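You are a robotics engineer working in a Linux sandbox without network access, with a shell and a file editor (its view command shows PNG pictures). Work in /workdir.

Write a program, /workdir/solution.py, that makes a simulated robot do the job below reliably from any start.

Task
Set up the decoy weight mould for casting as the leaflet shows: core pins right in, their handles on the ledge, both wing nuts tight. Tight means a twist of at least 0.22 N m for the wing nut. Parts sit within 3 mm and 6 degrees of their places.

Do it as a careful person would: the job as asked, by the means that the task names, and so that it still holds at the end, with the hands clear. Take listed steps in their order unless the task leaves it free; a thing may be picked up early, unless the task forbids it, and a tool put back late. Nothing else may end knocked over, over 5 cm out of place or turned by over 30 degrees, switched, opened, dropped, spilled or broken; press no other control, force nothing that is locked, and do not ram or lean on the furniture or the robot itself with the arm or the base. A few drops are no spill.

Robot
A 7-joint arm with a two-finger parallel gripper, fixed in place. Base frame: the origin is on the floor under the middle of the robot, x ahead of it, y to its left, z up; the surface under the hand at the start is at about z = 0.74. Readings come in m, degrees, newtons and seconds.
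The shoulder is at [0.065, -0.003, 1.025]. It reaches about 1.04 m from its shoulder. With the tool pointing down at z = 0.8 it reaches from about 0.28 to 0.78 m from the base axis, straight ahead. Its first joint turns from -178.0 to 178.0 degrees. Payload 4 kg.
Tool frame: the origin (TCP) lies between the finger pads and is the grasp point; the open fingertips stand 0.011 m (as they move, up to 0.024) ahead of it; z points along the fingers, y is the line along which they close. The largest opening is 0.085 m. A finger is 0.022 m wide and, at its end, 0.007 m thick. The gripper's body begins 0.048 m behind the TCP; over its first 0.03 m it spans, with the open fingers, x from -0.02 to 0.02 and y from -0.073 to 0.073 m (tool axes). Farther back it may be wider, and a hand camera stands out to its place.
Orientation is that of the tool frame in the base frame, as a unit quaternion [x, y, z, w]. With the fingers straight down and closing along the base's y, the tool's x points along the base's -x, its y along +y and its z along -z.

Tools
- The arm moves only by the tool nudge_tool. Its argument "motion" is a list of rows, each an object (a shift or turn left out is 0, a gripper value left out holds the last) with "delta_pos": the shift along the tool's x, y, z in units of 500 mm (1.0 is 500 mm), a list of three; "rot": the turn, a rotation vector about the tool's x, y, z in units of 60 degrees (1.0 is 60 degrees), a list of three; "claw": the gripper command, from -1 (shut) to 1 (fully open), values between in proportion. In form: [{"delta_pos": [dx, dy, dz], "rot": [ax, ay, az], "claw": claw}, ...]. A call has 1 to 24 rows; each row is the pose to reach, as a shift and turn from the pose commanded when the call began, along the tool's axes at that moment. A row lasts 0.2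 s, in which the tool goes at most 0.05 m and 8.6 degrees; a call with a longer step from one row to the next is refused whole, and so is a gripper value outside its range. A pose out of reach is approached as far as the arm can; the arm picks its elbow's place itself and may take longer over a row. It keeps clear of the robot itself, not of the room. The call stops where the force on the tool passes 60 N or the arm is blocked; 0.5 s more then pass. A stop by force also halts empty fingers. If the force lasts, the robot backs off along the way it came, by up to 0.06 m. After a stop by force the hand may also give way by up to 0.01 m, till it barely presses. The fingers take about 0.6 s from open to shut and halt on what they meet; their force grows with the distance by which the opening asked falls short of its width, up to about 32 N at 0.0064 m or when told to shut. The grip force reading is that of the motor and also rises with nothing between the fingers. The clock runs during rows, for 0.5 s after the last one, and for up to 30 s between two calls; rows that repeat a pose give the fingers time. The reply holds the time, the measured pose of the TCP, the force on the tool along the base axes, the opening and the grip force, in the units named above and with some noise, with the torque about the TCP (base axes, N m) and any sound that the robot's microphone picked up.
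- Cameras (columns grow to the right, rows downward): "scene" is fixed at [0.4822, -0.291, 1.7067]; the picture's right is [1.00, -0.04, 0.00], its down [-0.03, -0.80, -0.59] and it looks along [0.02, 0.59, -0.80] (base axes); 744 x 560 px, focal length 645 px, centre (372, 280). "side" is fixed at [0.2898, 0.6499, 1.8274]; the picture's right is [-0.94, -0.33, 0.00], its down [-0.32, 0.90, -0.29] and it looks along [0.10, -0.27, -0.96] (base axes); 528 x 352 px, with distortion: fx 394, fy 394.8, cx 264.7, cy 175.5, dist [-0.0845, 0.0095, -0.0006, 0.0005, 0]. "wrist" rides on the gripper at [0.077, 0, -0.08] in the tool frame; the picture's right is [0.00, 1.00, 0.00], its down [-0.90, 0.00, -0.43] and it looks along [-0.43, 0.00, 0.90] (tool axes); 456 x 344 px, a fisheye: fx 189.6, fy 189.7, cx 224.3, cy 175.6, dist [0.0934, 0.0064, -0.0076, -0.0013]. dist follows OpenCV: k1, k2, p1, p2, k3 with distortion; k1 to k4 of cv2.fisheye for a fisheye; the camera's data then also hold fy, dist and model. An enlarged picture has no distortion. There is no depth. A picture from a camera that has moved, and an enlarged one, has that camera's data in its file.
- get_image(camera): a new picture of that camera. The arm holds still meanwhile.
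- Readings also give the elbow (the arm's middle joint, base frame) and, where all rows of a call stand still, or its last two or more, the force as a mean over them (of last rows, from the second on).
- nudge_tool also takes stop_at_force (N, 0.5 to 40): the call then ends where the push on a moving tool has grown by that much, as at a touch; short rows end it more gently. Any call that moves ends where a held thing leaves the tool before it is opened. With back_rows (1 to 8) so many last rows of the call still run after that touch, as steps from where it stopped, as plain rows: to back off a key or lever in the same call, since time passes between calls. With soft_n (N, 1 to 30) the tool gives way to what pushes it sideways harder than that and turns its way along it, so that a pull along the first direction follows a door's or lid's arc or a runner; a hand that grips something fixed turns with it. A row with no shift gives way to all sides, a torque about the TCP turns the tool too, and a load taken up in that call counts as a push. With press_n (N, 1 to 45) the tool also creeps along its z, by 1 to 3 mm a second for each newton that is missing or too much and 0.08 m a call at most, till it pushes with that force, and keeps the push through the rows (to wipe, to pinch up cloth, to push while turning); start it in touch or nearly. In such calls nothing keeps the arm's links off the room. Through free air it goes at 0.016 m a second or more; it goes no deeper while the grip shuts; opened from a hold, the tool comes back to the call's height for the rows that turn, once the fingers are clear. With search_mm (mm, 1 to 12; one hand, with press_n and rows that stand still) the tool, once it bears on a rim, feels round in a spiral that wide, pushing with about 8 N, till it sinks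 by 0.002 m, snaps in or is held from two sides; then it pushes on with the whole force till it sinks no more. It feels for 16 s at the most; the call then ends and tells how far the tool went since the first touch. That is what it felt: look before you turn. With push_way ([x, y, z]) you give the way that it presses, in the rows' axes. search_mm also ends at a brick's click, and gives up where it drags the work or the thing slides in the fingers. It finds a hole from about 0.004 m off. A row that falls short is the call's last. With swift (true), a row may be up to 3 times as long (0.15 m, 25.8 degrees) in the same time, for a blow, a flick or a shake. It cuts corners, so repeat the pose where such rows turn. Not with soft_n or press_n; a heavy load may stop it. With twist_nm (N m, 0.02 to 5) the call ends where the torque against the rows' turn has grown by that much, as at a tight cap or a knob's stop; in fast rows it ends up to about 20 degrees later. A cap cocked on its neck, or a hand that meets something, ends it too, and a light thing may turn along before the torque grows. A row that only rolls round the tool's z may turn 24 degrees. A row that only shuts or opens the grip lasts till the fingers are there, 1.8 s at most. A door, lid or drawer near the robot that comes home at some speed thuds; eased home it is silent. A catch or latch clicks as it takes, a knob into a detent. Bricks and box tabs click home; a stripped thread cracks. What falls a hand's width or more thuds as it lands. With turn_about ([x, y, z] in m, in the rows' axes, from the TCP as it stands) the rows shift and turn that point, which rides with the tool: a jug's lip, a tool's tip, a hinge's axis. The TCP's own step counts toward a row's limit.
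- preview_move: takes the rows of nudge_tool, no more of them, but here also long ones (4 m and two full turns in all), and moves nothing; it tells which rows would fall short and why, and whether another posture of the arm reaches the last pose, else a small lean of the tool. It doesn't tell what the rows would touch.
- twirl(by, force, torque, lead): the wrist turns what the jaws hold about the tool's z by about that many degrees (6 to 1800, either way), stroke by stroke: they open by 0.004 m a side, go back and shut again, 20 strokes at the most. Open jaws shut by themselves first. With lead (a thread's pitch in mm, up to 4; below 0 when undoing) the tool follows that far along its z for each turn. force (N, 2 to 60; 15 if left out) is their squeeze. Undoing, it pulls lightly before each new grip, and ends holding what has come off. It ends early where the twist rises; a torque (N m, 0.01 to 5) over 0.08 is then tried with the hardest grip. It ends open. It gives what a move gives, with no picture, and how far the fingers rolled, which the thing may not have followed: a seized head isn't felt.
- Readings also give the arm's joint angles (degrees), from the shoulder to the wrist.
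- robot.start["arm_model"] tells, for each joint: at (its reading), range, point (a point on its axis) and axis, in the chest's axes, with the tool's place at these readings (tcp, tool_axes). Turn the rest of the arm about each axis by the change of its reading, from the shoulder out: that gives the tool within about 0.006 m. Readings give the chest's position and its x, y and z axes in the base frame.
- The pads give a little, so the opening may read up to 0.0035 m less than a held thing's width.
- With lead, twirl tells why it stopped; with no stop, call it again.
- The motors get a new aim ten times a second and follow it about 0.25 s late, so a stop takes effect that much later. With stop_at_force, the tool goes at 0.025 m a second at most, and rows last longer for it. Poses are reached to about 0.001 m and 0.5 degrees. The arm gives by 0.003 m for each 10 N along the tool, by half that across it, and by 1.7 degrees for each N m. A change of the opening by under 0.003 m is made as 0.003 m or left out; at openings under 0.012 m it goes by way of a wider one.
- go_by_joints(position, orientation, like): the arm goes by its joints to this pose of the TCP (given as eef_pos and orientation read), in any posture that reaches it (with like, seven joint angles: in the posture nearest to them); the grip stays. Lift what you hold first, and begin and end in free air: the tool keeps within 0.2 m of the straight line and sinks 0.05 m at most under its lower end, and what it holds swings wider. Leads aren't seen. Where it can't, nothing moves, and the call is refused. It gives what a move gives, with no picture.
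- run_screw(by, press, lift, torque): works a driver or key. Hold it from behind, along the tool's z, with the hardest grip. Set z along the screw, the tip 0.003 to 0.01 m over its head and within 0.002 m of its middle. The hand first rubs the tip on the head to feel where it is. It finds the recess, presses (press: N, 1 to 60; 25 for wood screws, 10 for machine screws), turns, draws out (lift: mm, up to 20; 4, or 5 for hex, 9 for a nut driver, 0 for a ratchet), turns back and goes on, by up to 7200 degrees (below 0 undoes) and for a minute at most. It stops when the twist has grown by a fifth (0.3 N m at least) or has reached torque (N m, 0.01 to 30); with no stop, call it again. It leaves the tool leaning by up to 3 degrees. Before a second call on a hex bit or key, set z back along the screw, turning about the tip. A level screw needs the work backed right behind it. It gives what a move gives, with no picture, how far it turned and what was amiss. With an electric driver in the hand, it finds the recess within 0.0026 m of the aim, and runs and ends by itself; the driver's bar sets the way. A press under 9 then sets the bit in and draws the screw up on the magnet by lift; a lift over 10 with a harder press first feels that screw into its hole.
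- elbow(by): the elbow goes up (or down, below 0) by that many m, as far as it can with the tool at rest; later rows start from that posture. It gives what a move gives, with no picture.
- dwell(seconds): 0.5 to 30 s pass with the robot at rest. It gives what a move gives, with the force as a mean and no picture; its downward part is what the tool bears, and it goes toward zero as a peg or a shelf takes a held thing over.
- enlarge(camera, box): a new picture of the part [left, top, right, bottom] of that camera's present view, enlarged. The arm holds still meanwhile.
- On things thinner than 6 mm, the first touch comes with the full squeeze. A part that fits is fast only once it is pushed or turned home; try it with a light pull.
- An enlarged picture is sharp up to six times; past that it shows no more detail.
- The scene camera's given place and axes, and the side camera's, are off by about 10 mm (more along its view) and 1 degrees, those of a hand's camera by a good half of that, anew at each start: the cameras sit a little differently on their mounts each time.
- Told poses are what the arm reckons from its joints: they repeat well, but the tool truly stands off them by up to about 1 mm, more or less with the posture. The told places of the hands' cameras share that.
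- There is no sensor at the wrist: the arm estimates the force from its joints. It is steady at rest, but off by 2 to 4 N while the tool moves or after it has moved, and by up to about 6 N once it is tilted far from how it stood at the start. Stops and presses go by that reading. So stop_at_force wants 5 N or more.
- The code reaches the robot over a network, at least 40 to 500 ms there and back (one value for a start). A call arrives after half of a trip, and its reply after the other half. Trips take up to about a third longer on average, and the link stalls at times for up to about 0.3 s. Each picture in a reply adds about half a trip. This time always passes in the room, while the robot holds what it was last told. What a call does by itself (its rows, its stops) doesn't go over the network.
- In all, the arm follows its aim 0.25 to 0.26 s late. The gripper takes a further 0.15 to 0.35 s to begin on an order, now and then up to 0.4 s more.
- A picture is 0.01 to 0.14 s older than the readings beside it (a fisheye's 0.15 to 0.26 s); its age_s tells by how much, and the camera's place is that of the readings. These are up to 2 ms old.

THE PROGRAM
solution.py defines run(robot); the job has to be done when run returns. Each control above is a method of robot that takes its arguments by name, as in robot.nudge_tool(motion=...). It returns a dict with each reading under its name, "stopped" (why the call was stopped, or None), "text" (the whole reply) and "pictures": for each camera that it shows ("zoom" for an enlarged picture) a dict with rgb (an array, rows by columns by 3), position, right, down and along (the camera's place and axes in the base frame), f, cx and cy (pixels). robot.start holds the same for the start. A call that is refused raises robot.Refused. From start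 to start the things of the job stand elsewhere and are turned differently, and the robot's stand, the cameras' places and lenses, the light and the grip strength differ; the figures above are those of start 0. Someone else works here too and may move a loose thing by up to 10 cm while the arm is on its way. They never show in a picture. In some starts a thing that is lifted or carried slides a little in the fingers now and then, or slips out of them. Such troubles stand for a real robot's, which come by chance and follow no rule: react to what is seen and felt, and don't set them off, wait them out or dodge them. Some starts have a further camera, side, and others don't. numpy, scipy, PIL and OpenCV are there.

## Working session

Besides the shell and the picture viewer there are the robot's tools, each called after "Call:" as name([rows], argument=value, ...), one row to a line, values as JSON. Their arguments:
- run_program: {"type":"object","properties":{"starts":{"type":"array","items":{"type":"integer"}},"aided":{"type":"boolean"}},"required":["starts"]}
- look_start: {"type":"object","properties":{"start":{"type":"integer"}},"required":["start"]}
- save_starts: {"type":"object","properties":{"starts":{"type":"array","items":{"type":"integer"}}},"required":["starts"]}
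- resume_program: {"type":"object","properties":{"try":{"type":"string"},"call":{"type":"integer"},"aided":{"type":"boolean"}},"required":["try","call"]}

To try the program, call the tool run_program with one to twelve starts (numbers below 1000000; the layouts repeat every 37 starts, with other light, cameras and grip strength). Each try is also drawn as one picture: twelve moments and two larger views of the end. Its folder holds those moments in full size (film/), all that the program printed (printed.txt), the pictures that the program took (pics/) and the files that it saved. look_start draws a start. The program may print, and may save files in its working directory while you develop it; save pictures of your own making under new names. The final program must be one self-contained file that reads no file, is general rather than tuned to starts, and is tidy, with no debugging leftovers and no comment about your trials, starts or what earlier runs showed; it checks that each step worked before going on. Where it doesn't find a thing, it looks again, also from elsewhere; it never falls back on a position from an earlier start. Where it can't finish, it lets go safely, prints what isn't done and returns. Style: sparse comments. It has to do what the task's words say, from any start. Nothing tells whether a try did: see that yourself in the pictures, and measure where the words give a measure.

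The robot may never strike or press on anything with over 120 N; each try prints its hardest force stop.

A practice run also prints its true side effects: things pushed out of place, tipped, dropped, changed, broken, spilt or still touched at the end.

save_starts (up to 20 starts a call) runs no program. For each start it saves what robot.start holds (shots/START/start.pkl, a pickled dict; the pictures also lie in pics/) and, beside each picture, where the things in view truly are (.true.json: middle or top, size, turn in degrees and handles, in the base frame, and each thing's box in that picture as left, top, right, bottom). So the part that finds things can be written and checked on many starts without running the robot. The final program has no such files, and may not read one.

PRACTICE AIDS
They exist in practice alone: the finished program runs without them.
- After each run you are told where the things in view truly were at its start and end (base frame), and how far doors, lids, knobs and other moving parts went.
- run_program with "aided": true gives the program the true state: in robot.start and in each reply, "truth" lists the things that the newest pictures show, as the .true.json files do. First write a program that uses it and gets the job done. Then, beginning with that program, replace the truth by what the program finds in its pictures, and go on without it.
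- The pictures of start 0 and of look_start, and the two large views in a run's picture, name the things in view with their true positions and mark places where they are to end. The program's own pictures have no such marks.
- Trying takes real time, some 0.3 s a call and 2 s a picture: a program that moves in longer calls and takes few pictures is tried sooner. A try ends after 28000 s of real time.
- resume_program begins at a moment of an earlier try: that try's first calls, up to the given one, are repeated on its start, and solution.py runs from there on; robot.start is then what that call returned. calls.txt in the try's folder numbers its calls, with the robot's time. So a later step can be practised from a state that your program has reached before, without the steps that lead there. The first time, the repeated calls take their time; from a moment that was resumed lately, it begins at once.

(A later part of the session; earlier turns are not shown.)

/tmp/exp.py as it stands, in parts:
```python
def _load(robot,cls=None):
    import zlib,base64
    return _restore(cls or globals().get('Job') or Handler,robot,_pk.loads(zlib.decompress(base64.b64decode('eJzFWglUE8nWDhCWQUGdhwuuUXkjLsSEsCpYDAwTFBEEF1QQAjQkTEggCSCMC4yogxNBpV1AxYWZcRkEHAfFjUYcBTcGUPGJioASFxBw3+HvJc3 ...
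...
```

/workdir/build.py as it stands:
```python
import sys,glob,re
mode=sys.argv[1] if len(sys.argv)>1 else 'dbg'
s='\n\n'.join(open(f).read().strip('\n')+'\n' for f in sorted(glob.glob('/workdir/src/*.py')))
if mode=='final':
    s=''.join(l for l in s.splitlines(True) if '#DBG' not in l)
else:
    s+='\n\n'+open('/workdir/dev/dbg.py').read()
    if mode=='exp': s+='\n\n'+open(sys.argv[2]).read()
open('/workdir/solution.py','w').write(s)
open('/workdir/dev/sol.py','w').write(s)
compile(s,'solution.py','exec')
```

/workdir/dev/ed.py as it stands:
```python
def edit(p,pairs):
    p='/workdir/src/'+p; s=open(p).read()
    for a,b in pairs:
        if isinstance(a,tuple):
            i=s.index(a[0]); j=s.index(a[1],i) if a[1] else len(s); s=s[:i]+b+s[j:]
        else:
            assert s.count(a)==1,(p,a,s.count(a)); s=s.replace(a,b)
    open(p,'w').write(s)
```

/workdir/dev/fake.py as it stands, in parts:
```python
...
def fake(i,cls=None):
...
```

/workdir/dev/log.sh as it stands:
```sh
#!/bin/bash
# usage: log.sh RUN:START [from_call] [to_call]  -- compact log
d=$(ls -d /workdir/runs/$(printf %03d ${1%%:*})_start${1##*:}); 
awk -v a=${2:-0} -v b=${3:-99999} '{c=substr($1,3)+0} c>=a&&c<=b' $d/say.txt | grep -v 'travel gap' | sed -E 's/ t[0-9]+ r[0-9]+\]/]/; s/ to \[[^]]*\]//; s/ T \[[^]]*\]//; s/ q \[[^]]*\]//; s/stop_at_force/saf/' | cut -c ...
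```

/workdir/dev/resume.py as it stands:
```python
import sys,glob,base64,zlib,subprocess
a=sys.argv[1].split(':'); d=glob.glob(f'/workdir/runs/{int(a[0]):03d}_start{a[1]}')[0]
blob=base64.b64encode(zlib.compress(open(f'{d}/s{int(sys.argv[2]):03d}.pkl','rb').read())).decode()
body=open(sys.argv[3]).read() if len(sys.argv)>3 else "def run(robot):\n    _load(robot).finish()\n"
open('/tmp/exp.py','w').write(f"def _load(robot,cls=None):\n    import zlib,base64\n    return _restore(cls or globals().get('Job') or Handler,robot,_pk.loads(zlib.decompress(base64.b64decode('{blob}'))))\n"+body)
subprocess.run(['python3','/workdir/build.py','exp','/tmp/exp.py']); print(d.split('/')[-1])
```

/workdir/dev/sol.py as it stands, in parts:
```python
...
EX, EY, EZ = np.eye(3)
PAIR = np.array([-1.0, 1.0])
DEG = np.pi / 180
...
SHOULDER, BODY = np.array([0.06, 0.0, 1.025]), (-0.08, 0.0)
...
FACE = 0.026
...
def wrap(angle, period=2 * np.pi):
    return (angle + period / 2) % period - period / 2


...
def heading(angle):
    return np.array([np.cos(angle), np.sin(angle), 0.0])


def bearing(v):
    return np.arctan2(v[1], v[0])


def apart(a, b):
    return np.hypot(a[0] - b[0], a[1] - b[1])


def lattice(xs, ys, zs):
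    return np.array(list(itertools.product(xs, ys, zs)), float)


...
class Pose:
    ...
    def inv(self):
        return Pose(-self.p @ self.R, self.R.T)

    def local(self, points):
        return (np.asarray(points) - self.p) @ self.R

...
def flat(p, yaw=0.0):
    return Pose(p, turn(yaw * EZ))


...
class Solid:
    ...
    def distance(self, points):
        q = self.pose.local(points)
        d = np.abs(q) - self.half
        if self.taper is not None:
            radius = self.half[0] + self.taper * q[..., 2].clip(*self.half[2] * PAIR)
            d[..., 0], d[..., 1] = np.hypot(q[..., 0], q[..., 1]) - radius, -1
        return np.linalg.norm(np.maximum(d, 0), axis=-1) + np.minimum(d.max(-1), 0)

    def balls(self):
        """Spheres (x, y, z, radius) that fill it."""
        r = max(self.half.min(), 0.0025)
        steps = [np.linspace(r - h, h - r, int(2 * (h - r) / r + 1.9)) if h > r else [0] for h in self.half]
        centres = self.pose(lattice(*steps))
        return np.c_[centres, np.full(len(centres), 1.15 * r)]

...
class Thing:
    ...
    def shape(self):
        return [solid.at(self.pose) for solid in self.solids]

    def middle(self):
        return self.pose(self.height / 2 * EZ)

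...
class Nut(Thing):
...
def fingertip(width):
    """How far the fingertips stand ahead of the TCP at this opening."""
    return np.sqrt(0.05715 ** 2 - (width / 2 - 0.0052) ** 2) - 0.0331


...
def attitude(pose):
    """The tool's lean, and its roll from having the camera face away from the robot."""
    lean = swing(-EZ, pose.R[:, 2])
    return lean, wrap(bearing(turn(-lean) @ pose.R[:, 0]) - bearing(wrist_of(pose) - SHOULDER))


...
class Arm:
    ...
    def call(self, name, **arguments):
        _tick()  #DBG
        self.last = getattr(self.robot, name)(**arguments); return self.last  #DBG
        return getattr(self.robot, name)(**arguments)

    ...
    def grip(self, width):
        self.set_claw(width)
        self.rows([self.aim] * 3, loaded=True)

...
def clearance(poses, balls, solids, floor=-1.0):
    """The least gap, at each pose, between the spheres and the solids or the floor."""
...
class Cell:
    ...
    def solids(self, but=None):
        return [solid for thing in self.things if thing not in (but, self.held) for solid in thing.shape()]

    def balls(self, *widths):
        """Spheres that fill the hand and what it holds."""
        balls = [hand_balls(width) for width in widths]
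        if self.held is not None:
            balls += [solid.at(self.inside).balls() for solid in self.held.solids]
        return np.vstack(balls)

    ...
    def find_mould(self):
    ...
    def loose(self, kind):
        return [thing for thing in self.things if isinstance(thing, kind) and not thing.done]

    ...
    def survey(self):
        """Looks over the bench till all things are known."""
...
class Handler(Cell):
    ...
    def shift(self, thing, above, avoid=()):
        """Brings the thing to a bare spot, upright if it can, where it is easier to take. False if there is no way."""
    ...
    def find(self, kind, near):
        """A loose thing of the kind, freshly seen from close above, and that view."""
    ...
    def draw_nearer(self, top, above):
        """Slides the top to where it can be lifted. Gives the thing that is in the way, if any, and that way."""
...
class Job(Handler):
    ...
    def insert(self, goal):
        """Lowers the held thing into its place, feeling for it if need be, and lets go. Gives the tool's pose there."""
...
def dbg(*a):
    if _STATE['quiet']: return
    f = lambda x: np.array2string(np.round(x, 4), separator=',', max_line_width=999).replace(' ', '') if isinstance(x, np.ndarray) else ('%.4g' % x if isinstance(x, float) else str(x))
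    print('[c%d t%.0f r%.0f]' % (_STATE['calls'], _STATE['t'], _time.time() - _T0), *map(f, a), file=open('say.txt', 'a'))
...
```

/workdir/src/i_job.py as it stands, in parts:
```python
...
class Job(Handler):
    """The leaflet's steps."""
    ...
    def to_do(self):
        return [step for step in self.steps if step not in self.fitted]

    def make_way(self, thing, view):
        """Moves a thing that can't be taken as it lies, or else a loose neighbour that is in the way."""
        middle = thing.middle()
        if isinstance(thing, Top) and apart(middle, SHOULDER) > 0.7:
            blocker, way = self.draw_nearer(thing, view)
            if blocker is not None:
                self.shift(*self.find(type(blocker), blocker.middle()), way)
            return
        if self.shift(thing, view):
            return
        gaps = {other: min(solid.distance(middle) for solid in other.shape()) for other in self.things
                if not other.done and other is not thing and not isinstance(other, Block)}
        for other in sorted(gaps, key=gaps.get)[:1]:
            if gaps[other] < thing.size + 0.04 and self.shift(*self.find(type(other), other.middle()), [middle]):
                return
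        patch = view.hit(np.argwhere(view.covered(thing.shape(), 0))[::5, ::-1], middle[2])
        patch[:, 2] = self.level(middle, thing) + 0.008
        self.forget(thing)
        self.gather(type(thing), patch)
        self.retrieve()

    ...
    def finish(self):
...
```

```bash
cd /workdir && c=$(grep -m1 ' draw ' runs/029_start235/say.txt | sed -E 's/^\[c([0-9]+).*/\1/'); W=170 bash dev/log.sh 29:235 $c $((c+32))
```

```text
[c152] scan 56 [('mould top', 0, [1.0, 0.77], [0.2, 2.4, -1.4])]
[c152] draw 3.174 13 (0.032, 0.08) None
[c153] rows 6  err [-0.6,1.,-0.7] [-0.1,-0.,0.3] F [2.85,0.47,-3.47] w 0  
[c154] standoff 57 mould top snap [0.8,-0.7,0.] 0.6961 both [0.01,-0.04,0.04,0.,0.,-0.17] 0.6426 ('truth', [-0.2, -2.4, 1.4], -56.0, 0)
[c155] rows 9 {'saf': 8} err [0.3,-0.1,0.3] [-0.1,-0.,0.3] F [3.7,0.4,-3.2] w 0  
[c156] rows 3  err [-0.1,-0.2,-0.4] [-0.1,-0.,0.3] F [3.42,0.83,-3.27] w 0  
[c157] rows 13 {'saf': 25} err [1.2,5.5,9.2] [0.3,-0.7,0.1] F [2.3,5.,5.7] w 0  
[c158] rows 3  err [1.2,5.5,9.2] [0.3,-0.7,0.1] F [2.12,4.91,5.48] w 0  
[c159] rows 1  err [-0.,0.9,0.3] [0.1,0.,-0.1] F [0.1,0.1,-1.5] w 0  
[c160] rows 3  err [-0.3,0.1,-0.3] [-0.,0.1,0.] F [-0.2,-0.3,-2.5] w 0  
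[c161] rows 4  err [0.3,-0.5,0.2] [0.3,0.,-0.1] F [0.01,0.49,-2.17] w 0.0847  
[c162] scan 58 [('mould top', 0, [1.0, 0.83], [-28.9, -41.9, -1.4])]
[c162] draw 0.465 19 (-0.075, 0) None
[c163] rows 5  err [-0.4,0.6,0.6] [-0.3,-0.2,0.] F [0.11,-0.03,-3.33] w 0.07  
[c164] standoff 59 mould top snap [-0.29,-0.13,0.] 0.8145 both [-0.18,-0.09,-0.01,0.,0.,0.3] 0.8024 ('truth', [-0.1, -3.1, 1.4], -15.0, 0)
[c165] rows 9 {'saf': 8} err [0.2,0.3,-0.6] [0.,0.1,0.1] F [1.6,2.2,-2.9] w 0.07  
[c166] rows 3  err [0.2,0.3,-0.3] [0.1,0.1,-0.1] F [1.44,2.19,-2.84] w 0.0522  
[c167] rows 19 {'saf': 25} err [0.4,-0.3,-0.7] [0.1,0.4,-0.] F [0.8,0.5,-0.3] w 0.0522  
[c168] rows 3  err [-0.1,-0.7,-0.9] [0.3,0.1,-0.] F [0.88,-0.84,-1.82] w 0.07  
[c169] rows 1  err [0.1,0.1,-0.8] [0.,-0.1,-0.] F [1.1,-1.9,-2.2] w 0.07  
[c170] rows 3  err [-0.1,-0.3,-0.6] [0.,0.,0.] F [0.5,1.1,-0.7] w 0.07  
[c171] rows 7  err [0.5,0.2,-0.5] [0.2,0.1,0.1] F [1.58,0.58,-0.12] w 0.0847  
[c172] scan 60 [('mould top', 0, [0.95, 0.78], [-163.9, -154.3, -1.4]), ('wing nut', 0, [1.0, 0.66], [-0.3, 1.8, -1.4])]
[c172] plan mould top lean 4 slack 0.018 cost 1.045
[c173] rows 7  err [-0.3,0.3,0.7] [-0.,-0.,0.] F [1.14,1.6,0.76] w 0.07  
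[c174] standoff 61 mould top snap [-0.34,-0.14,0.] 0.7716 both [-0.14,-0.08,0.33,0.,0.,0.45] 0.7413 ('truth', [-1.1, -2.7, 1.4], 27.0, 0)
[c175] rows 3  err [0.4,-0.6,-0.4] [-0.,-0.,0.4] F [1.08,0.36,-0.97] w 0.07  
[c176] rows 5 {'saf': 8} err [0.,0.1,-0.] [-0.1,0.1,-0.1] F [-1.3,1.9,2.] w 0.07  
[c177] rows 3  err [-0.1,-0.,0.2] [-0.1,0.1,-0.1] F [-1.25,1.71,1.78] w 0.0522  
[c177] gripped 0.0522 off [-0.06,-0.04,-0.18]
[c178] rows 5 {'saf': 20} err [-0.4,0.1,0.2] [0.,0.,0.] F [1.5,1.1,-5.9] w 0.0522  
[c179] rows 24  err [1.3,0.2,0.4] [-0.1,-0.2,-0.2] F [1.,2.5,-5.5] w 0.0522  
[c180] rows 24  err [0.4,1.1,-1.] [-0.4,0.2,-0.2] F [0.9,3.,-5.3] w 0.0522  
[c181] rows 12  err [1.4,0.7,-1.5] [-0.1,0.2,0.1] F [1.64,1.42,-5.11] w 0.0522  
[c182] in hand 62 mould top [-0.61,0.12,0.61] [-0.3,0.4,-0.] 0.7382 ('truth', [0.3, -2.7, 0.9], -45.0, 0)
[c183] sight 63 [0.22,-0.03,0.23,-0.08,-0.03,0.22] 0.2875
[c184] rows 3  err [0.1,-0.1,0.6] [0.2,-0.2,-0.4] F [2.6,0.2,-5.] w 0.0522  
```

```bash
cd /workdir && W=150 bash dev/log.sh 29:193 181 216 | grep -E "draw|scan|saf|standoff"; echo; W=150 bash dev/log.sh 29:161 151 176 | grep -E "draw|scan|saf|standoff"; echo;  W=150 bash dev/log.sh 29:200 152 172 | grep -E "draw|scan|saf|standoff";  echo;  W=150 bash dev/log.sh 29:198 151 162 | grep -E "draw|scan|saf|standoff"
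```

```text
[c181] scan 62 [('mould top', 0, [1.0, 0.88], [-0.3, 2.1, -0.2])]
[c181] draw 0.4845 23 (0.026, 0) None
[c183] standoff 63 mould top snap [-1.57,3.29,0.] 0.156 both [0.07,-0.,-0.4,0.,0.,0.18] 0.5558 ('truth', [-33.7, -54.1, 0.2], -91.0, 0)
[c185] scan 64 [('mould top', 0, [1.0, 0.87], [-35.0, -50.9, -0.2])]
[c185] draw 0.4232 19 (0.026, 0) None
[c187] standoff 65 mould top snap [0.37,0.59,0.] 0.4961 both [0.07,-0.01,-1.01,0.,0.,0.53] 0.6345 ('truth', [1.0, -1.1, 0.2], -91.0, 0)
[c188] rows 9 {'saf': 8} err [0.3,-0.3,-0.1] [0.,0.,-0.3] F [-1.5,1.5,-0.1] w 0.0804  
[c190] rows 19 {'saf': 25} err [117.3,-41.2,12.] [-10.1,-18.3,27.1] F [-0.5,1.2,-1.] w 0.0804 stopped in row 8: the force on the tool changed by as mu
[c196] scan 66 [('mould top', 0, [1.0, 0.88], [-91.5, -44.1, -0.2])]
[c196] draw 0.3502 13 (0.026, 0) None
[c198] standoff 67 mould top snap [-0.07,0.5,0.] 0.5972 both [-0.04,0.2,-0.52,0.,0.,-0.3] 0.7261 ('truth', [0.5, -0.9, 0.2], -106.0, 0)
[c199] rows 9 {'saf': 8} err [0.1,-0.5,-1.2] [0.1,0.,0.] F [0.6,0.3,1.1] w 0.0804  
[c201] rows 13 {'saf': 25} err [79.5,6.2,7.9] [4.2,-10.5,-33.5] F [-1.,0.9,-1.4] w 0.0804 stopped in row 7: the force on the tool changed by as much a
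[c206] scan 68 [('mould top', 0, [1.0, 0.87], [-134.9, -39.1, -0.2]), ('wing nut', 0, [1.0, 0.78], [0.3, 2.1, -0.2])]
[c206] draw 0.2854 9 (0.026, 0) None
[c208] standoff 69 mould top snap [-0.07,0.4,0.] 0.587 both [-0.1,0.08,-0.62,0.,0.,-0.69] 0.7489 ('truth', [-0.1, -1.9, 0.2], -83.0, 0)
[c209] rows 9 {'saf': 8} err [0.4,-0.1,-0.5] [-0.2,0.3,0.2] F [-2.4,0.3,-0.9] w 0.0804  
[c211] rows 9 {'saf': 25} err [41.1,12.9,3.6] [2.3,-3.6,-17.9] F [-1.3,-0.3,0.1] w 0.0804 stopped in row 6: the force on the tool changed by as much a
[c216] scan 70 [('mould top', 0, [1.0, 0.79], [-175.6, -49.3, -0.2]), ('wing nut', 0, [1.0, 0.82], [0.4, 2.0, -0.2])]

[c151] scan 55 [('mould top', 0, [1.0, 0.79], [-1.3, 1.1, -0.2])]
[c151] draw 0.8075 15 (0.026, 0) None
[c154] standoff 56 mould top snap [1.29,-0.78,0.] 0.193 both [0.05,0.,-0.19,0.,0.,0.3] 0.5603 ('truth', [1.3, -1.1, 0.2], -56.0, 0)
[c156] scan 57 [('mould top', 0, [1.0, 0.74], [-1.2, 1.5, -0.2])]
[c156] draw 3.13 13 (0.032, 0.08) None
[c158] standoff 58 mould top snap [0.49,-0.37,0.] 0.6113 both [0.08,-0.01,-0.14,0.,0.,-0.18] 0.6348 ('truth', [1.2, -1.5, 0.2], -56.0, 0)
[c159] rows 9 {'saf': 8} err [0.1,-0.1,-0.4] [-0.1,-0.,-0.1] F [0.4,0.,2.6] w 0  
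[c161] rows 13 {'saf': 25} err [28.7,48.7,9.] [1.4,-8.2,3.1] F [0.,0.1,1.4] w 0 stopped in row 9: the force on the tool changed by as much as was aske
[c166] scan 59 [('mould top', 0, [1.0, 0.8], [-22.3, -21.2, -0.2])]
[c166] draw 0.6112 17 (-0.075, 0) None
[c168] standoff 60 mould top snap [-0.4,0.12,0.] 0.7699 both [-0.21,0.07,-0.06,0.,0.,-0.23] 0.7187 ('truth', [0.3, -0.8, 0.2], -32.0, 0)
[c169] rows 9 {'saf': 8} err [0.1,-0.3,-0.3] [-0.2,0.,-0.1] F [-0.7,0.7,0.2] w 0.0706  
[c171] rows 17 {'saf': 25} err [-0.3,-0.5,1.4] [-0.4,0.6,0.1] F [0.2,-0.3,0.9] w 0.0519  

[c152] scan 55 [('mould top', 0, [1.0, 0.9], [0.9, 0.3, 0.0]), ('wing nut', 0, [1.0, 0.79], [0.5, 1.1, 0.0])]
[c152] draw 0.6451 11 (0.026, 0) None
[c154] standoff 56 mould top snap [0.01,-0.14,0.] 0.515 both [-0.,-0.01,0.22,0.,0.,-0.32] 0.7318 ('truth', [-0.9, -0.3, -0.0], -146.0, 0)
[c155] rows 9 {'saf': 8} err [-0.4,0.4,-1.1] [0.1,-0.1,0.1] F [1.8,0.4,2.1] w 0.0804  
[c157] rows 11 {'saf': 25} err [60.4,-67.7,8.] [-7.5,-13.4,-38.4] F [1.,1.6,-1.1] w 0.0804 stopped in row 4: the force on the tool changed by as much 
[c162] scan 57 [('mould top', 0, [1.0, 0.81], [-7.4, 10.7, 0.0]), ('wing nut', 0, [1.0, 0.81], [0.5, 0.7, 0.0])]
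[c162] draw 0.5675 9 (0.026, 0) None
[c164] standoff 58 mould top snap [1.,-0.63,0.] 0.5182 both [-0.03,-0.06,-1.18,0.,0.,-0.7] 0.7055 ('truth', [-0.6, -0.7, -0.0], -138.0, 0)
[c165] rows 9 {'saf': 8} err [0.4,0.5,0.1] [-0.3,0.,0.] F [0.6,1.3,2.] w 0.0804  
[c167] rows 9 {'saf': 25} err [14.7,-7.2,4.9] [-0.5,-2.7,-5.9] F [1.9,0.7,0.1] w 0.0804 stopped in row 9: the force on the tool changed by as much as 
[c172] scan 59 [('mould top', 0, [1.0, 0.89], [-61.9, 46.1, 0.0]), ('brass collar', 0, [1.0, 0.8], [0.6, -0.2, 0.0]), ('wing nut', 0, [1.0, 0.79], [0.

[c151] scan 55 [('mould top', 0, [1.0, 0.87], [-1.0, 0.4, -0.3])]
[c151] draw 0.8093 15 (0.026, 0) None
[c153] standoff 56 mould top snap [-0.08,1.18,0.] 0.3221 both [0.03,0.01,-0.27,0.,0.,-0.04] 0.6836 ('truth', [1.0, -0.4, 0.3], -56.0, 0)
[c154] rows 9 {'saf': 8} err [0.4,-0.1,0.3] [-0.1,-0.1,0.2] F [-0.6,1.,-3.4] w 0.0804  
[c156] rows 15 {'saf': 25} err [1.9,-4.2,6.3] [-0.1,-0.4,-0.4] F [3.7,-3.2,1.1] w 0.0808  
[c162] scan 57 [('mould top', 0, [1.0, 0.89], [-123.5, -3.3, -0.3]), ('brass collar', 0, [1.0, 0.88], [-0.6, 1.5, -0.3]), ('wing nut', 0, [1.0, 0.76],
```

```bash
cd /workdir && ls runs/029_start200/s*.pkl | head -20 | tr '\n' ' '; cat > dev/e_hook.py <<'EOF'
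def run(robot):
    job = _load(robot); arm = job.arm
    rows = arm.rows
    def single(poses, loaded=False, **o):
        if o.get('stop_at_force') != 25: return rows(poses, loaded, **o)
        for p in poses:
            rows([p], True)
            tip = arm.pose([-0.011, 0, fingertip(arm.width)])
            dbg('  lean', np.linalg.norm(attitude(arm.pose)[0]) / DEG, 'tip z', (tip[2] - job.bench) * 1e3, 'tips', [round((arm.pose([-0.011, s * 0.044, fingertip(arm.width)])[2] - job.bench) * 1e3, 1) for s in PAIR])
            r = arm.call('enlarge', camera='wrist', box=[100, 90, 350, 340])
            dbg('  top', [(u['centre'], u['yaw'], u['tilt']) for u in r.get('truth', []) if u['name'] == 'mould top'])
            if np.linalg.norm(arm.force) > 35: break
        return True
    arm.rows = single
    top, view = job.find(Top, job.base.pose.p)
    job.draw_nearer(top, view)
    top, view = job.find(Top, job.base.pose.p)
EOF
W=100 bash dev/log.sh 29:200 140 152 | cut -c1-100
```

```text
runs/029_start200/s031.pkl runs/029_start200/s042.pkl runs/029_start200/s049.pkl runs/029_start200/s063.pkl runs/029_start200/s070.pkl runs/029_start200/s079.pkl runs/029_start200/s086.pkl runs/029_start200/s096.pkl runs/029_start200/s104.pkl runs/029_start200/s115.pkl runs/029_start200/s122.pkl runs/029_start200/s135.pkl runs/029_start200/s142.pkl runs/029_start200/s182.pkl runs/029_start200/s190.pkl runs/029_start200/s202.pkl runs/029_start200/s209.pkl runs/029_start200/s218.pkl runs/029_start200/s225.pkl runs/029_start200/s239.pkl [c140] rows 3  err [0.2,0.7,-0.3] [-0.1,-0.,-0.] F [0.54,-0.38,1.43] w 0.0208  
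[c141] rows 5  err [0.4,0.4,0.5] [-0.,-0.1,0.] F [1.6,1.2,-0.2] w 0.0208  
[c142] sight 47 [-0.02,0.27,-0.19,-0.13,0.05,-0.16] 0.3283
[c142] confirm 47 core pin 0 [-0.49,-0.11,-0.14] 0.7733 -0.1 [-0.8,-0.1,-0.3] ('truth', [-0.5, -0.2,
[c143] rows 6  err [-0.5,0.8,-0.2] [-0.4,-0.,0.] F [1.95,0.7,0.59] w 0.0852  
[c145] sight 49 [0.17,-0.39,-0.3,-0.78,0.66,-0.03] 0.6581
[c145] confirm 49 guide pin 0 [0.42,-0.05,-0.01] 0.7143 -0 [0.6,-0.4,-0.3] ('truth', [-0.9, -0.2, 0.
[c146] sight 50 [0.27,0.32,0.49,-0.31,0.08,-1.02] 0.5959
[c146] confirm 50 guide pin 0 [0.4,0.12,-0.03] 0.66 -0 [0.4,0.5,0.5] ('truth', [-0.7, -0.2, -0.1], -
[c147] sight 51 [0.67,0.34,0.51,-0.17,0.05,-0.59] 0.4319
[c147] confirm 51 core pin 0 [1.35,-0.5,-0.06] 0.7889 0.4 [1.,0.2,0.4] ('truth', [-0.7, -0.2, -0.0],
[c148] sight 52 [0.17,-0.77,-0.18,0.3,-0.13,1.64] 0.4908
[c148] confirm 52 core pin 0 [-1.51,0.3,0.04] 0.8333 -1.3 [-0.7,0.5,-0.1] ('truth', [-0.6, -0.2, -0.
[c149] sight 53 [0.45,0.4,0.72,-0.82,-0.03,-2.] 0.5508
[c149] confirm 53 core pin 0 [-0.3,0.02,-0.04] 0.7625 -1.3 [-0.7,0.5,0.7] ('truth', [-0.6, -0.2, -0.
[c150] sight 54 [0.84,0.35,0.95,-0.04,-0.14,-0.19] 0.4786
[c150] confirm 54 core pin 0 [-0.12,-0.32,-0.24] 0.7778 -0.1 [-0.5,0.5,0.7] ('truth', [-0.5, -0.2, -
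[c151] rows 13  err [0.5,0.1,-0.7] [-0.1,-0.1,0.3] F [2.25,1.91,0.01] w 0.0852  
[c152] scan 55 [('mould top', 0, [1.0, 0.9], [0.9, 0.3, 0.0]), ('wing nut', 0, [1.0, 0.79], [0.5, 1.
[c152] draw 0.6451 11 (0.026, 0) None
```

```bash
cd /workdir && python3 dev/resume.py 29:200 142 dev/e_hook.py
```

```text
029_start200
```

Call:
resume_program(try="029_start200", call=142, aided=true)

```text
start 200: the program ran to its end; ended at 276 s after 33 calls; force stops 0; side effects: none; picture: runs/030_start200/film.png
truly, at the start (base frame, m): guide pin middle [0.488, 0.086, 0.76], turned -94.0 degrees; guide pin middle [0.452, -0.062, 0.756], turned 151.0 degrees; core pin middle [0.362, 0.127, 0.748], turned -68.0 degrees; pouring cup middle [0.351, 0.205, 0.755], turned 94.0 degrees; core pin middle [0.397, 0.066, 0.748], turned -91.0 degrees; pouring cup middle [0.644, -0.019, 0.755], turned -154.0 degrees; core pin middle [0.369, -0.024, 0.748], turned -122.0 degrees; pouring cup middle [0.64, -0.147, 0.755], turned -66.0 degrees; core pin middle [0.392, -0.115, 0.748], turned -83.0 degrees; pouring cup middle [0.628, -0.234, 0.755], turned -110.0 degrees; mould top middle [0.568, -0.656, 0.751], turned -146.0 degrees; brass collar middle [0.561, -0.481, 0.744], turned -167.0 degrees; brass collar middle [0.404, -0.439, 0.744], turned 26.0 degrees; wing nut middle [0.371, -0.515, 0.75], turned 76.0 degrees; wing nut middle [0.438, -0.621, 0.75], turned 96.0 degrees; pin block middle [0.507, 0.035, 0.746], turned -94.0 degrees
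truly, at the end (base frame, m): guide pin middle [0.516, -0.3, 0.766], turned -155.0 degrees; guide pin middle [0.544, -0.16, 0.766], turned 151.0 degrees; core pin middle [0.513, -0.278, 0.766], turned -90.0 degrees; pouring cup middle [0.351, 0.205, 0.755], turned 94.0 degrees; core pin middle [0.513, -0.246, 0.766], turned -91.0 degrees; pouring cup middle [0.644, -0.019, 0.755], turned -154.0 degrees; core pin middle [0.513, -0.214, 0.766], turned -91.0 degrees; pouring cup middle [0.64, -0.147, 0.755], turned -66.0 degrees; core pin middle [0.513, -0.182, 0.766], turned -90.0 degrees; pouring cup middle [0.628, -0.234, 0.755], turned -110.0 degrees; mould top middle [0.489, -0.605, 0.751], turned -100.0 degrees; brass collar middle [0.561, -0.481, 0.744], turned -167.0 degrees; brass collar middle [0.404, -0.439, 0.744], turned 26.0 degrees; wing nut middle [0.371, -0.515, 0.75], turned 76.0 degrees; wing nut middle [0.438, -0.621, 0.75], turned 96.0 degrees
```

```bash
cd /workdir && W=130 bash dev/log.sh 30:200 146 180 | grep -v scan
```

```text
[c146] standoff 49 mould top snap [-0.27,-0.02,0.] 0.5491 both [-0.1,-0.03,0.07,0.,0.,-0.13] 0.7162 ('truth', [-1.1, 0.0, -0.0], -
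[c147] rows 9 {'saf': 8} err [0.3,-0.5,1.1] [-0.2,-0.2,-0.] F [0.5,2.,-1.3] w 0.0804  
[c148] rows 3  err [0.2,-0.3,0.6] [-0.2,-0.2,-0.] F [0.53,2.,-1.79] w 0.0804  
[c149] rows 1  err [-0.1,0.1,0.3] [-0.2,-0.2,-0.] F [2.2,0.8,-0.7] w 0.0804  
[c149]   lean 32.33 tip z 6.445 tips [np.float64(6.5), np.float64(6.4)]
[c150]   top [([0.568, -0.656, 0.751], -146.0, 0)]
[c151] rows 1  err [1.5,-1.2,5.3] [-0.6,-0.2,0.1] F [2.5,-3.2,3.1] w 0.0804  
[c151]   lean 30.61 tip z 11.44 tips [np.float64(11.2), np.float64(11.6)]
[c152]   top [([0.565, -0.652, 0.751], -142.0, 0)]
[c153] rows 1  err [2.2,-2.4,6.8] [-0.5,-0.5,0.1] F [4.,-3.,3.3] w 0.0804  
[c153]   lean 28.73 tip z 12.95 tips [np.float64(13.0), np.float64(12.9)]
[c154]   top [([0.56, -0.645, 0.751], -137.0, 0)]
[c155] rows 1  err [2.1,-2.1,7.1] [-0.4,-0.6,0.1] F [4.6,-3.,5.3] w 0.0804  
[c155]   lean 26.72 tip z 13.3 tips [np.float64(13.4), np.float64(13.2)]
[c156]   top [([0.553, -0.638, 0.751], -132.0, 0)]
[c157] rows 1  err [2.6,-1.2,6.2] [-0.6,-0.6,-0.1] F [5.6,-2.6,5.7] w 0.0804  
[c157]   lean 24.79 tip z 12.36 tips [np.float64(12.3), np.float64(12.4)]
[c158]   top [([0.545, -0.631, 0.751], -127.0, 0)]
[c159] rows 1  err [2.1,-1.1,5.4] [-0.4,-0.5,-0.1] F [5.2,-1.,5.2] w 0.0804  
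[c159]   lean 22.63 tip z 11.55 tips [np.float64(11.5), np.float64(11.6)]
[c160]   top [([0.537, -0.625, 0.751], -123.0, 0)]
[c161] rows 1  err [2.3,-0.7,4.7] [-0.3,-0.5,0.1] F [4.7,-1.9,3.4] w 0.0804  
[c161]   lean 20.57 tip z 10.86 tips [np.float64(10.8), np.float64(10.9)]
[c162]   top [([0.528, -0.619, 0.751], -118.0, 0)]
[c163] rows 1  err [2.3,-0.2,4.4] [-0.4,-0.6,0.3] F [4.6,-0.7,3.3] w 0.0804  
[c163]   lean 20.75 tip z 10.54 tips [np.float64(10.4), np.float64(10.7)]
[c164]   top [([0.519, -0.615, 0.751], -113.0, 0)]
[c165] rows 1  err [2.3,-0.9,3.3] [-0.4,-0.2,0.1] F [4.1,-0.5,3.4] w 0.0804  
[c165]   lean 18.37 tip z 9.505 tips [np.float64(9.3), np.float64(9.7)]
[c166]   top [([0.509, -0.611, 0.751], -109.0, 0)]
[c167] rows 1  err [2.,-0.6,3.4] [-0.4,-0.1,-0.1] F [4.6,-0.8,2.9] w 0.0804  
[c167]   lean 16.16 tip z 9.571 tips [np.float64(9.3), np.float64(9.8)]
[c168]   top [([0.5, -0.608, 0.751], -105.0, 0)]
[c169] rows 1  err [1.,-0.3,1.9] [-0.3,0.1,-0.1] F [4.1,0.8,3.2] w 0.0804  
[c169]   lean 13.98 tip z 8.157 tips [np.float64(8.0), np.float64(8.4)]
[c170]   top [([0.489, -0.605, 0.751], -100.0, 0)]
[c171] rows 3  err [0.7,-0.4,1.] [-0.4,0.3,0.] F [4.58,0.77,2.11] w 0.0804  
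[c172] rows 1  err [0.3,0.2,0.1] [-0.4,0.1,0.2] F [0.8,1.,-0.1] w 0.0804  
[c173] rows 3  err [-0.3,0.8,-0.1] [-0.5,0.,-0.1] F [1.4,0.1,0.4] w 0.0804  
[c174] rows 8  err [0.1,-1.2,-0.2] [0.2,-0.2,0.1] F [1.31,0.21,-0.18] w 0.0852  
```

```bash
cd /workdir && W=175 bash dev/log.sh 29:193 512 534 | grep -vE "scan|rows [0-9]+  err"; echo; W=175 bash dev/log.sh 29:194 466 481 | grep -vE "rows [0-9]+  err"; echo;  W=175 bash dev/log.sh 29:194 556 582 | grep -vE "rows [0-9]+  err"
```

```text
[c513] standoff 116 pouring cup snap [-0.44,-0.07,0.] 0.662 both [-0.1,0.22,0.73,0.,0.,0.] 0.7529 ('truth', [0.5, -0.4, 0.2], -89.0, 0)
[c515] rows 5 {'saf': 8} err [0.,-0.4,0.6] [0.1,0.,0.] F [1.6,0.5,1.1] w 0.0451  
[c516] gripped 0.026 off [-0.11,0.3,-0.4]
[c517] rows 5 {'saf': 20} err [0.6,0.,0.3] [0.,-0.1,-0.] F [0.7,0.5,-1.4] w 0.026  
[c521] in hand 117 pouring cup [-1.14,-0.31,0.22] [0.2,-0.3,0.] 0.7041 ('truth', [0.0, -0.6, -0.4], -164.0, 1)
[c522] sight 118 [0.3,0.79,0.02,-0.8,1.58,-2.2] 0.4338
[c524] rows 8 {'saf': 7} err [0.1,0.2,9.3] [-0.1,-0.2,-0.2] F [0.9,-0.3,1.4] w 0.026 stopped in row 7: the force on the tool changed by as much as was asked 
[c524] down [-0.73,0.75,8.34] 0.008312
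[c526] in hand 119 pouring cup [-0.8,-0.18,-0.28] [0.2,-2.3,0.] 0.5922 ('truth', [-1.3, -0.2, 0.8], -164.0, 3)
[c527] sight 120 [0.57,0.73,-0.16,-0.96,1.04,-2.12] 0.4312
[c529] rows 8 {'saf': 7} err [0.9,-0.4,9.2] [-0.,-0.2,0.2] F [-0.1,-0.3,1.2] w 0.026 stopped in row 6: the force on the tool changed by as much as was asked 
[c529] down [0.13,1.58,8.04] 0.008202
[c530] rows 4 {'press_n': 8, 'search_mm': 3, 'push_way': [-0.0038670588435452445, 0.001028813791709242, 0.9999919936669904]} err [4.8,-1.6,-8.8] [0.2,-0.6,-0.4] F [1.08,-1.99,
[c531] rows 4 {'saf': 18} err [1.2,-0.9,6.5] [0.2,-0.2,0.] F [-1.5,-0.5,8.3] w 0.024  
[c533] in hand 121 pouring cup [-0.08,0.03,-0.76] [0.1,0.2,-0.] 0.197 ('truth', [-4.3, 1.2, 9.4], -140.0, 19)
[c533] TROUBLE a pouring cup sits askew in the fingers

[c466] TROUBLE a pouring cup slipped out of the fingers
[c468] scan 111 [('pouring cup', 0, [1.0, 0.66], [-14.3, 40.6, -0.5])]
[c472] scan 113 [('pouring cup', 0, [0.96, 0.85], [-14.6, 40.7, -0.5])]
[c472] plan pouring cup lean 0 slack 0.018 cost 0.3243
[c474] standoff 114 pouring cup snap [-0.22,-0.27,0.] 0.5512 both [0.06,-0.05,0.54,0.,0.,0.] 0.6978 ('truth', [1.6, 0.3, 0.5], 90.0, 0)
[c476] rows 5 {'saf': 8} err [0.7,0.2,-0.5] [0.3,-0.1,0.1] F [2.5,1.9,-0.1] w 0.0453  
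[c477] gripped 0.0252 off [0.62,-0.09,-0.27]
[c478] rows 5 {'saf': 20} err [0.3,0.3,0.4] [0.,0.,0.] F [1.4,0.7,-1.8] w 0.0252  
[c480] in hand 115 pouring cup [-1.09,-0.04,1.64] [-0.1,-1.3,-0.] 0.1147 ('truth', [2.0, -0.5, -7.9], 97.0, 10)
[c480] TROUBLE a pouring cup sits askew in the fingers

[c556] scan 137 [('pouring cup', 0, [0.95, 0.86], [36.6, 5.9, -0.5])]
[c556] plan pouring cup lean 0 slack 0.018 cost 0.51
[c558] standoff 138 pouring cup snap [-0.44,0.17,0.] 0.608 both [-0.2,0.25,0.4,0.,0.,0.] 0.6452 ('truth', [1.4, 0.1, 0.5], 78.0, 0)
[c560] rows 5 {'saf': 8} err [0.6,0.2,-0.1] [0.2,0.1,0.3] F [3.,0.7,0.4] w 0.0453  
[c561] gripped 0.0261 off [0.51,-0.4,0.39]
[c562] rows 5 {'saf': 20} err [-0.3,-0.2,0.3] [0.,0.,0.] F [3.3,1.3,-0.7] w 0.0261  
[c565] in hand 139 pouring cup [0.46,-0.19,1.05] [0.6,0.,-0.] 0.4375 ('truth', [2.6, -0.6, -0.2], 18.0, 2)
[c566] sight 140 [-0.14,0.44,0.58,-0.35,0.98,-2.09] 0.4663
[c568] rows 8 {'saf': 7} err [0.3,0.1,9.1] [-0.1,-0.4,0.] F [0.7,1.2,0.1] w 0.0261 stopped in row 6: the force on the tool changed by as much as was asked 
[c568] down [-0.2,0.62,8.7] 0.00812
[c570] in hand 141 pouring cup [0.37,-0.3,1.18] [0.5,0.4,-0.] 0.3755 ('truth', [2.5, 0.3, -0.3], 18.0, 2)
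[c571] sight 142 [-0.21,0.29,0.24,-0.59,1.08,-0.11] 0.469
[c573] rows 8 {'saf': 7} err [-0.6,-0.7,8.6] [0.2,0.2,0.] F [0.9,1.4,-0.3] w 0.0261 stopped in row 5: the force on the tool changed by as much as was asked 
[c573] down [-0.23,-1.03,7.79] 0.007552
[c574] rows 4 {'press_n': 8, 'search_mm': 3, 'push_way': [0.004381461354470031, 0.0009047147246324595, 0.999989992093754]} err [-1.3,-0.8,-7.1] [0.1,-0.3,-0.] F [-0.17,0.75,4.
[c575] rows 5 {'saf': 18} err [0.4,0.3,8.4] [-0.1,-0.1,-0.] F [-2.2,-0.1,10.] w 0.0261  
[c578] sight 143 [0.04,0.13,0.83,-0.09,0.03,-1.25] 0.4065
[c578] confirm 143 pouring cup 0 [0.53,-0.13,-0.48] 0.5756 -0 [0.4,-0.,0.3] ('truth', [1.0, -0.9, 0.0], 18.0, 0)
[c580] scan 144 [('pouring cup', 0, [0.99, 0.82], [-1.2, -0.8, -0.5])]
[c580] plan pouring cup lean 0 slack 0.018 cost 0.4964
[c582] standoff 145 pouring cup snap [-0.16,0.33,0.] 0.6138 both [-0.22,0.13,-0.31,0.,0.,0.] 0.6341 ('truth', [1.2, 0.8, 0.5], 30.0, 0)
```

```bash
cd /workdir && python3 build.py && cat > dev/t_mix.py <<'EOF'
from fake import *
import sys, inspect
from multiprocessing import Pool
def one(seed):
    g=np.random.default_rng(seed); i=int(g.integers(20))
    c=fake(i,Job); old=c.base.pose
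    yaw=(-45 if g.random()<.8 else -90)+g.uniform(-4,4)
    depth,lat=(g.uniform(.55,.735),g.uniform(.08,.32)) if yaw>-60 else (g.uniform(.5,.68),g.uniform(-.05,.28))
    F=flat([0,0,0],(-45 if yaw>-60 else -90)*DEG)
    M=flat(F([lat,depth,old.p[2]]),yaw*DEG)
    for t in c.things:
        t.pose=M*old.inv()*t.pose
        if isinstance(t,(Core,Nut)): t.pose=flat(t.pose.p,bearing(t.pose.R[:,0])+(g.uniform(0,6.28) if isinstance(t,Nut) else 0))
    c.spots=np.array([p for p in M(lattice(np.arange(-.4,.4,.03),np.arange(-.24,.1,.03),[-FACE])) if .36<apart(p,SHOULDER)<.67])
    c.arm=None; notes=[]
    def pick(thing,*a): c.held=thing; return True
    def set_down(goal,*a): c.held.pose=goal; c.held=None
    c.pick,c.set_down=pick,set_down
    for kind in (Pin,Core,Top,Collar,Nut,Cup):
        for k in range(kind.count):
            goals=[M*flat(kind.places[k],a*DEG) for a in range(0,360,kind.spin)]
            if not c.loose(kind): continue
            t=min(c.loose(kind),key=lambda t:apart(t.middle(),goals[0].p))
            for attempt in range(6):
                plan=c.plan(t,goals,kind.entry+.008,kind.roll,kind.most_lean)
                if plan: break
                if kind is Top and apart(t.middle(),SHOULDER)>.7:
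                    got={}
                    def close_in(*a): got.update(inspect.currentframe().f_back.f_locals); return False
                    c.close_in=close_in
                    try: b,way=c.draw_nearer(t,None)
                    except Trouble: break
                    if b: c.shift(b,None,way)
                    else: t.pose=got['poses'][-1]
                elif not c.shift(t,None):
                    gaps={o:min(s.distance(t.middle()) for s in o.shape()) for o in c.things if not o.done and o is not t and not isinstance(o,Block)}
                    o=min(gaps,key=gaps.get) if gaps else None
                    if o is None or gaps[o]>t.size+.04 or not c.shift(o,None,[t.middle()]): break
            if not plan: notes.append('%s%d r%.2f try%d'%(kind.__name__,k,apart(t.middle(),SHOULDER),attempt))
            t.pose=plan[2] if plan else goals[0]; t.done=True
    return seed,i,depth,lat,yaw,apart(M.p,SHOULDER),notes
if __name__=='__main__':
    with Pool(2) as P: R=P.map(one,range(int(sys.argv[1])),4)
    print(len(R),'fail',sum(bool(x[-1]) for x in R))
    for x in sorted([x for x in R if x[-1]],key=lambda x:x[5])[:40]: print(x[0],x[1],'depth %.2f lat %.2f yaw %.0f r %.3f'%x[2:6],x[6])
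EOF
cd dev && time timeout 560 python3 t_mix.py 200
```

```text
200 fail 18
100 15 depth 0.56 lat 0.31 yaw -47 r 0.583 ['Top0 r0.88 try5', 'Nut1 r0.78 try0']
167 15 depth 0.58 lat 0.27 yaw -44 r 0.583 ['Top0 r0.87 try5', 'Nut1 r0.76 try0']
171 15 depth 0.60 lat 0.28 yaw -45 r 0.605 ['Top0 r0.89 try5', 'Nut1 r0.78 try0']
191 2 depth 0.62 lat 0.22 yaw -48 r 0.608 ['Nut1 r0.76 try0']
6 8 depth 0.62 lat 0.32 yaw -46 r 0.639 ['Top0 r0.95 try0']
132 17 depth 0.66 lat 0.23 yaw -88 r 0.640 ['Nut0 r0.72 try0']
22 15 depth 0.67 lat 0.19 yaw -48 r 0.646 ['Top0 r0.87 try5', 'Nut1 r0.74 try0']
85 14 depth 0.64 lat 0.29 yaw -45 r 0.646 ['Top0 r0.91 try5', 'Nut1 r0.76 try0']
158 8 depth 0.66 lat 0.26 yaw -44 r 0.654 ['Top0 r0.95 try0']
188 8 depth 0.66 lat 0.25 yaw -42 r 0.656 ['Top0 r0.96 try0']
30 2 depth 0.66 lat 0.27 yaw -48 r 0.657 ['Nut1 r0.82 try0']
56 7 depth 0.68 lat 0.21 yaw -41 r 0.663 ['Nut1 r0.74 try0']
168 7 depth 0.70 lat 0.22 yaw -42 r 0.682 ['Nut1 r0.76 try0']
9 8 depth 0.69 lat 0.25 yaw -44 r 0.684 ['Top0 r0.97 try0', 'Nut1 r0.75 try0']
142 0 depth 0.73 lat 0.26 yaw -44 r 0.721 ['Top0 r0.95 try0']
138 12 depth 0.72 lat 0.29 yaw -45 r 0.724 ['Nut1 r0.60 try5']
165 11 depth 0.72 lat 0.29 yaw -43 r 0.724 ['Nut1 r0.60 try5']
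60 3 depth 0.73 lat 0.29 yaw -49 r 0.733 ['Nut1 r0.60 try5']
real	1m52.526s
user	3m37.511s
sys	0m0.249s
```

```bash
cd /workdir/dev && cat > /tmp/t1.py <<'EOF'
import sys; sys.path.insert(0,'/workdir/dev')
from fake import *
import collections
R=collections.defaultdict(list)
for i in range(20):
    for t in fake(i).things:
        if not t.done: R[t.name].append(apart(t.middle(),SHOULDER))
for k,v in R.items(): print(k,len(v),np.round(sorted(v)[:3],2),np.round(sorted(v)[-6:],2))
EOF
python3 /tmp/t1.py; cat e_drop.py | head -40
```

```text
guide pin 40 [0.37 0.4  0.4 ] [0.69 0.69 0.69 0.7  0.7  0.73]
core pin 80 [0.26 0.29 0.3 ] [0.57 0.58 0.61 0.61 0.63 0.66]
pouring cup 80 [0.29 0.35 0.36] [0.77 0.78 0.78 0.79 0.8  0.81]
mould top 20 [0.53 0.57 0.66] [0.82 0.83 0.84 0.9  0.91 0.91]
brass collar 40 [0.37 0.4  0.4 ] [0.75 0.76 0.76 0.8  0.81 0.83]
wing nut 40 [0.35 0.37 0.4 ] [0.67 0.68 0.69 0.7  0.72 0.73]
pin block 10 [0.45 0.51 0.52] [0.58 0.58 0.62 0.63 0.65 0.66]
class Dropper(Job):
    """Practice only: lets go of things on the way."""
    schedule = {}
    def travel(self, goal, width=None):
        step = (self.to_do() or [None])[0]
        near = self.base is not None and self.held is not None and step and apart((goal * self.inside).p, self.base.pose(step[0].places[step[1]])) < 0.01
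        key = step and (step[0].__name__, step[1])
        if near and key in self.schedule:
            left = self.schedule.pop(key)
            poses = self.way(goal, width)
            n = max([i for i, p in enumerate(poses) if apart(p.p, goal.p) >= left] + [2])
            arm = self.arm
            head, tail = poses[:max(n - 3, 1)], poses[max(n - 3, 1):n + 3]
            arm.rows(head)
            arm.set_claw(arm.width + 0.012)
            arm.rows(tail)
            dbg('DROP', key, left)
            arm.grip(arm.width); arm.rise(0.03); arm.grip(0)
            self.keep()
        return Job.travel(self, goal, width)
def _go(job, schedule, budget=800):
    _STATE['budget'] = budget
    job.schedule = dict(schedule)
    try:
        job.finish(); print('The mould is set up.')
    except Trouble as t:
        print('Stopped:', t, len(job.to_do()))
```

```bash
cd /workdir && cat > /tmp/e1.py <<'EOF'
import sys; sys.path.insert(0,'/workdir/dev')
from ed import edit
edit('i_job.py',[
(("    def make_way(self, thing, view):","        gaps = {other:"),
'''    def make_way(self, thing, view):
        """Brings a thing that can't be taken as it lies to where it can."""
        if isinstance(thing, Top) and apart(thing.middle(), SHOULDER) > 0.7:
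            blocker, way = self.draw_nearer(thing, view)
            if blocker is not None:
                self.move_aside(*self.find(type(blocker), blocker.middle()), way)
        else:
            self.move_aside(thing, view)

    def move_aside(self, thing, view, avoid=()):
        """Moves the thing by its proper grip; else a loose neighbour that is in the way; else the thing by any grip."""
        if self.shift(thing, view, avoid):
            return
        middle = thing.middle()
'''),
])
EOF
python3 /tmp/e1.py && cat > dev/e_farnut.py <<'EOF'
def run(robot):
    job = Job(robot)
    job.find_mould(); job.survey()
    job.steps = [s for s in job.steps if s[0] in (Top, Collar, Nut)]
    g = np.random.default_rng(int(abs(robot.start['eef_pos'][0]) * 1e6) + int(robot.start['pictures']['wrist']['f'] * 100))
    top = job.loose(Top)[0]
    for k, nut in enumerate(job.loose(Nut)):
        nut, view = job.find(Nut, nut.middle())
        nut.hub, nut.axis = Nut.tips, 1
        plan = None
        for tries in range(300):
            r = g.uniform(0.77, 0.83)
            b = bearing(top.pose.p - SHOULDER) + g.uniform(-1, 1) * (0.05 if k == 0 and tries < 100 else 0.35)
            goal = flat(SHOULDER * [1, 1, 0] + r * heading(b) + job.bench * EZ, b + np.pi / 2 + g.uniform(-0.45, 0.45))
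            if clearance([goal], np.vstack([s.balls() for s in nut.solids]), job.solids(nut))[0] < 0.03 or job.base.pose.local(goal.p)[0] > 0.42: continue
            plan = job.plan(nut, [goal, goal * flat([0, 0, 0], np.pi)], 0.03)
            if plan: break
        try:
            if plan and job.pick(nut, view, *plan[:2]):
                job.set_down(plan[2])
                dbg('PLACED', r, (wrap(bearing(goal.R[:, 0]) - b, np.pi)) / DEG)
        except Trouble as t:
            dbg('TROUBLE setup', t)
        del nut.hub, nut.axis
    try:
        job.finish(); print('The mould is set up.')
    except Trouble as t:
        print('Stopped:', t, len(job.to_do()))
EOF
python3 build.py exp dev/e_farnut.py
```

```text
(no output)
```

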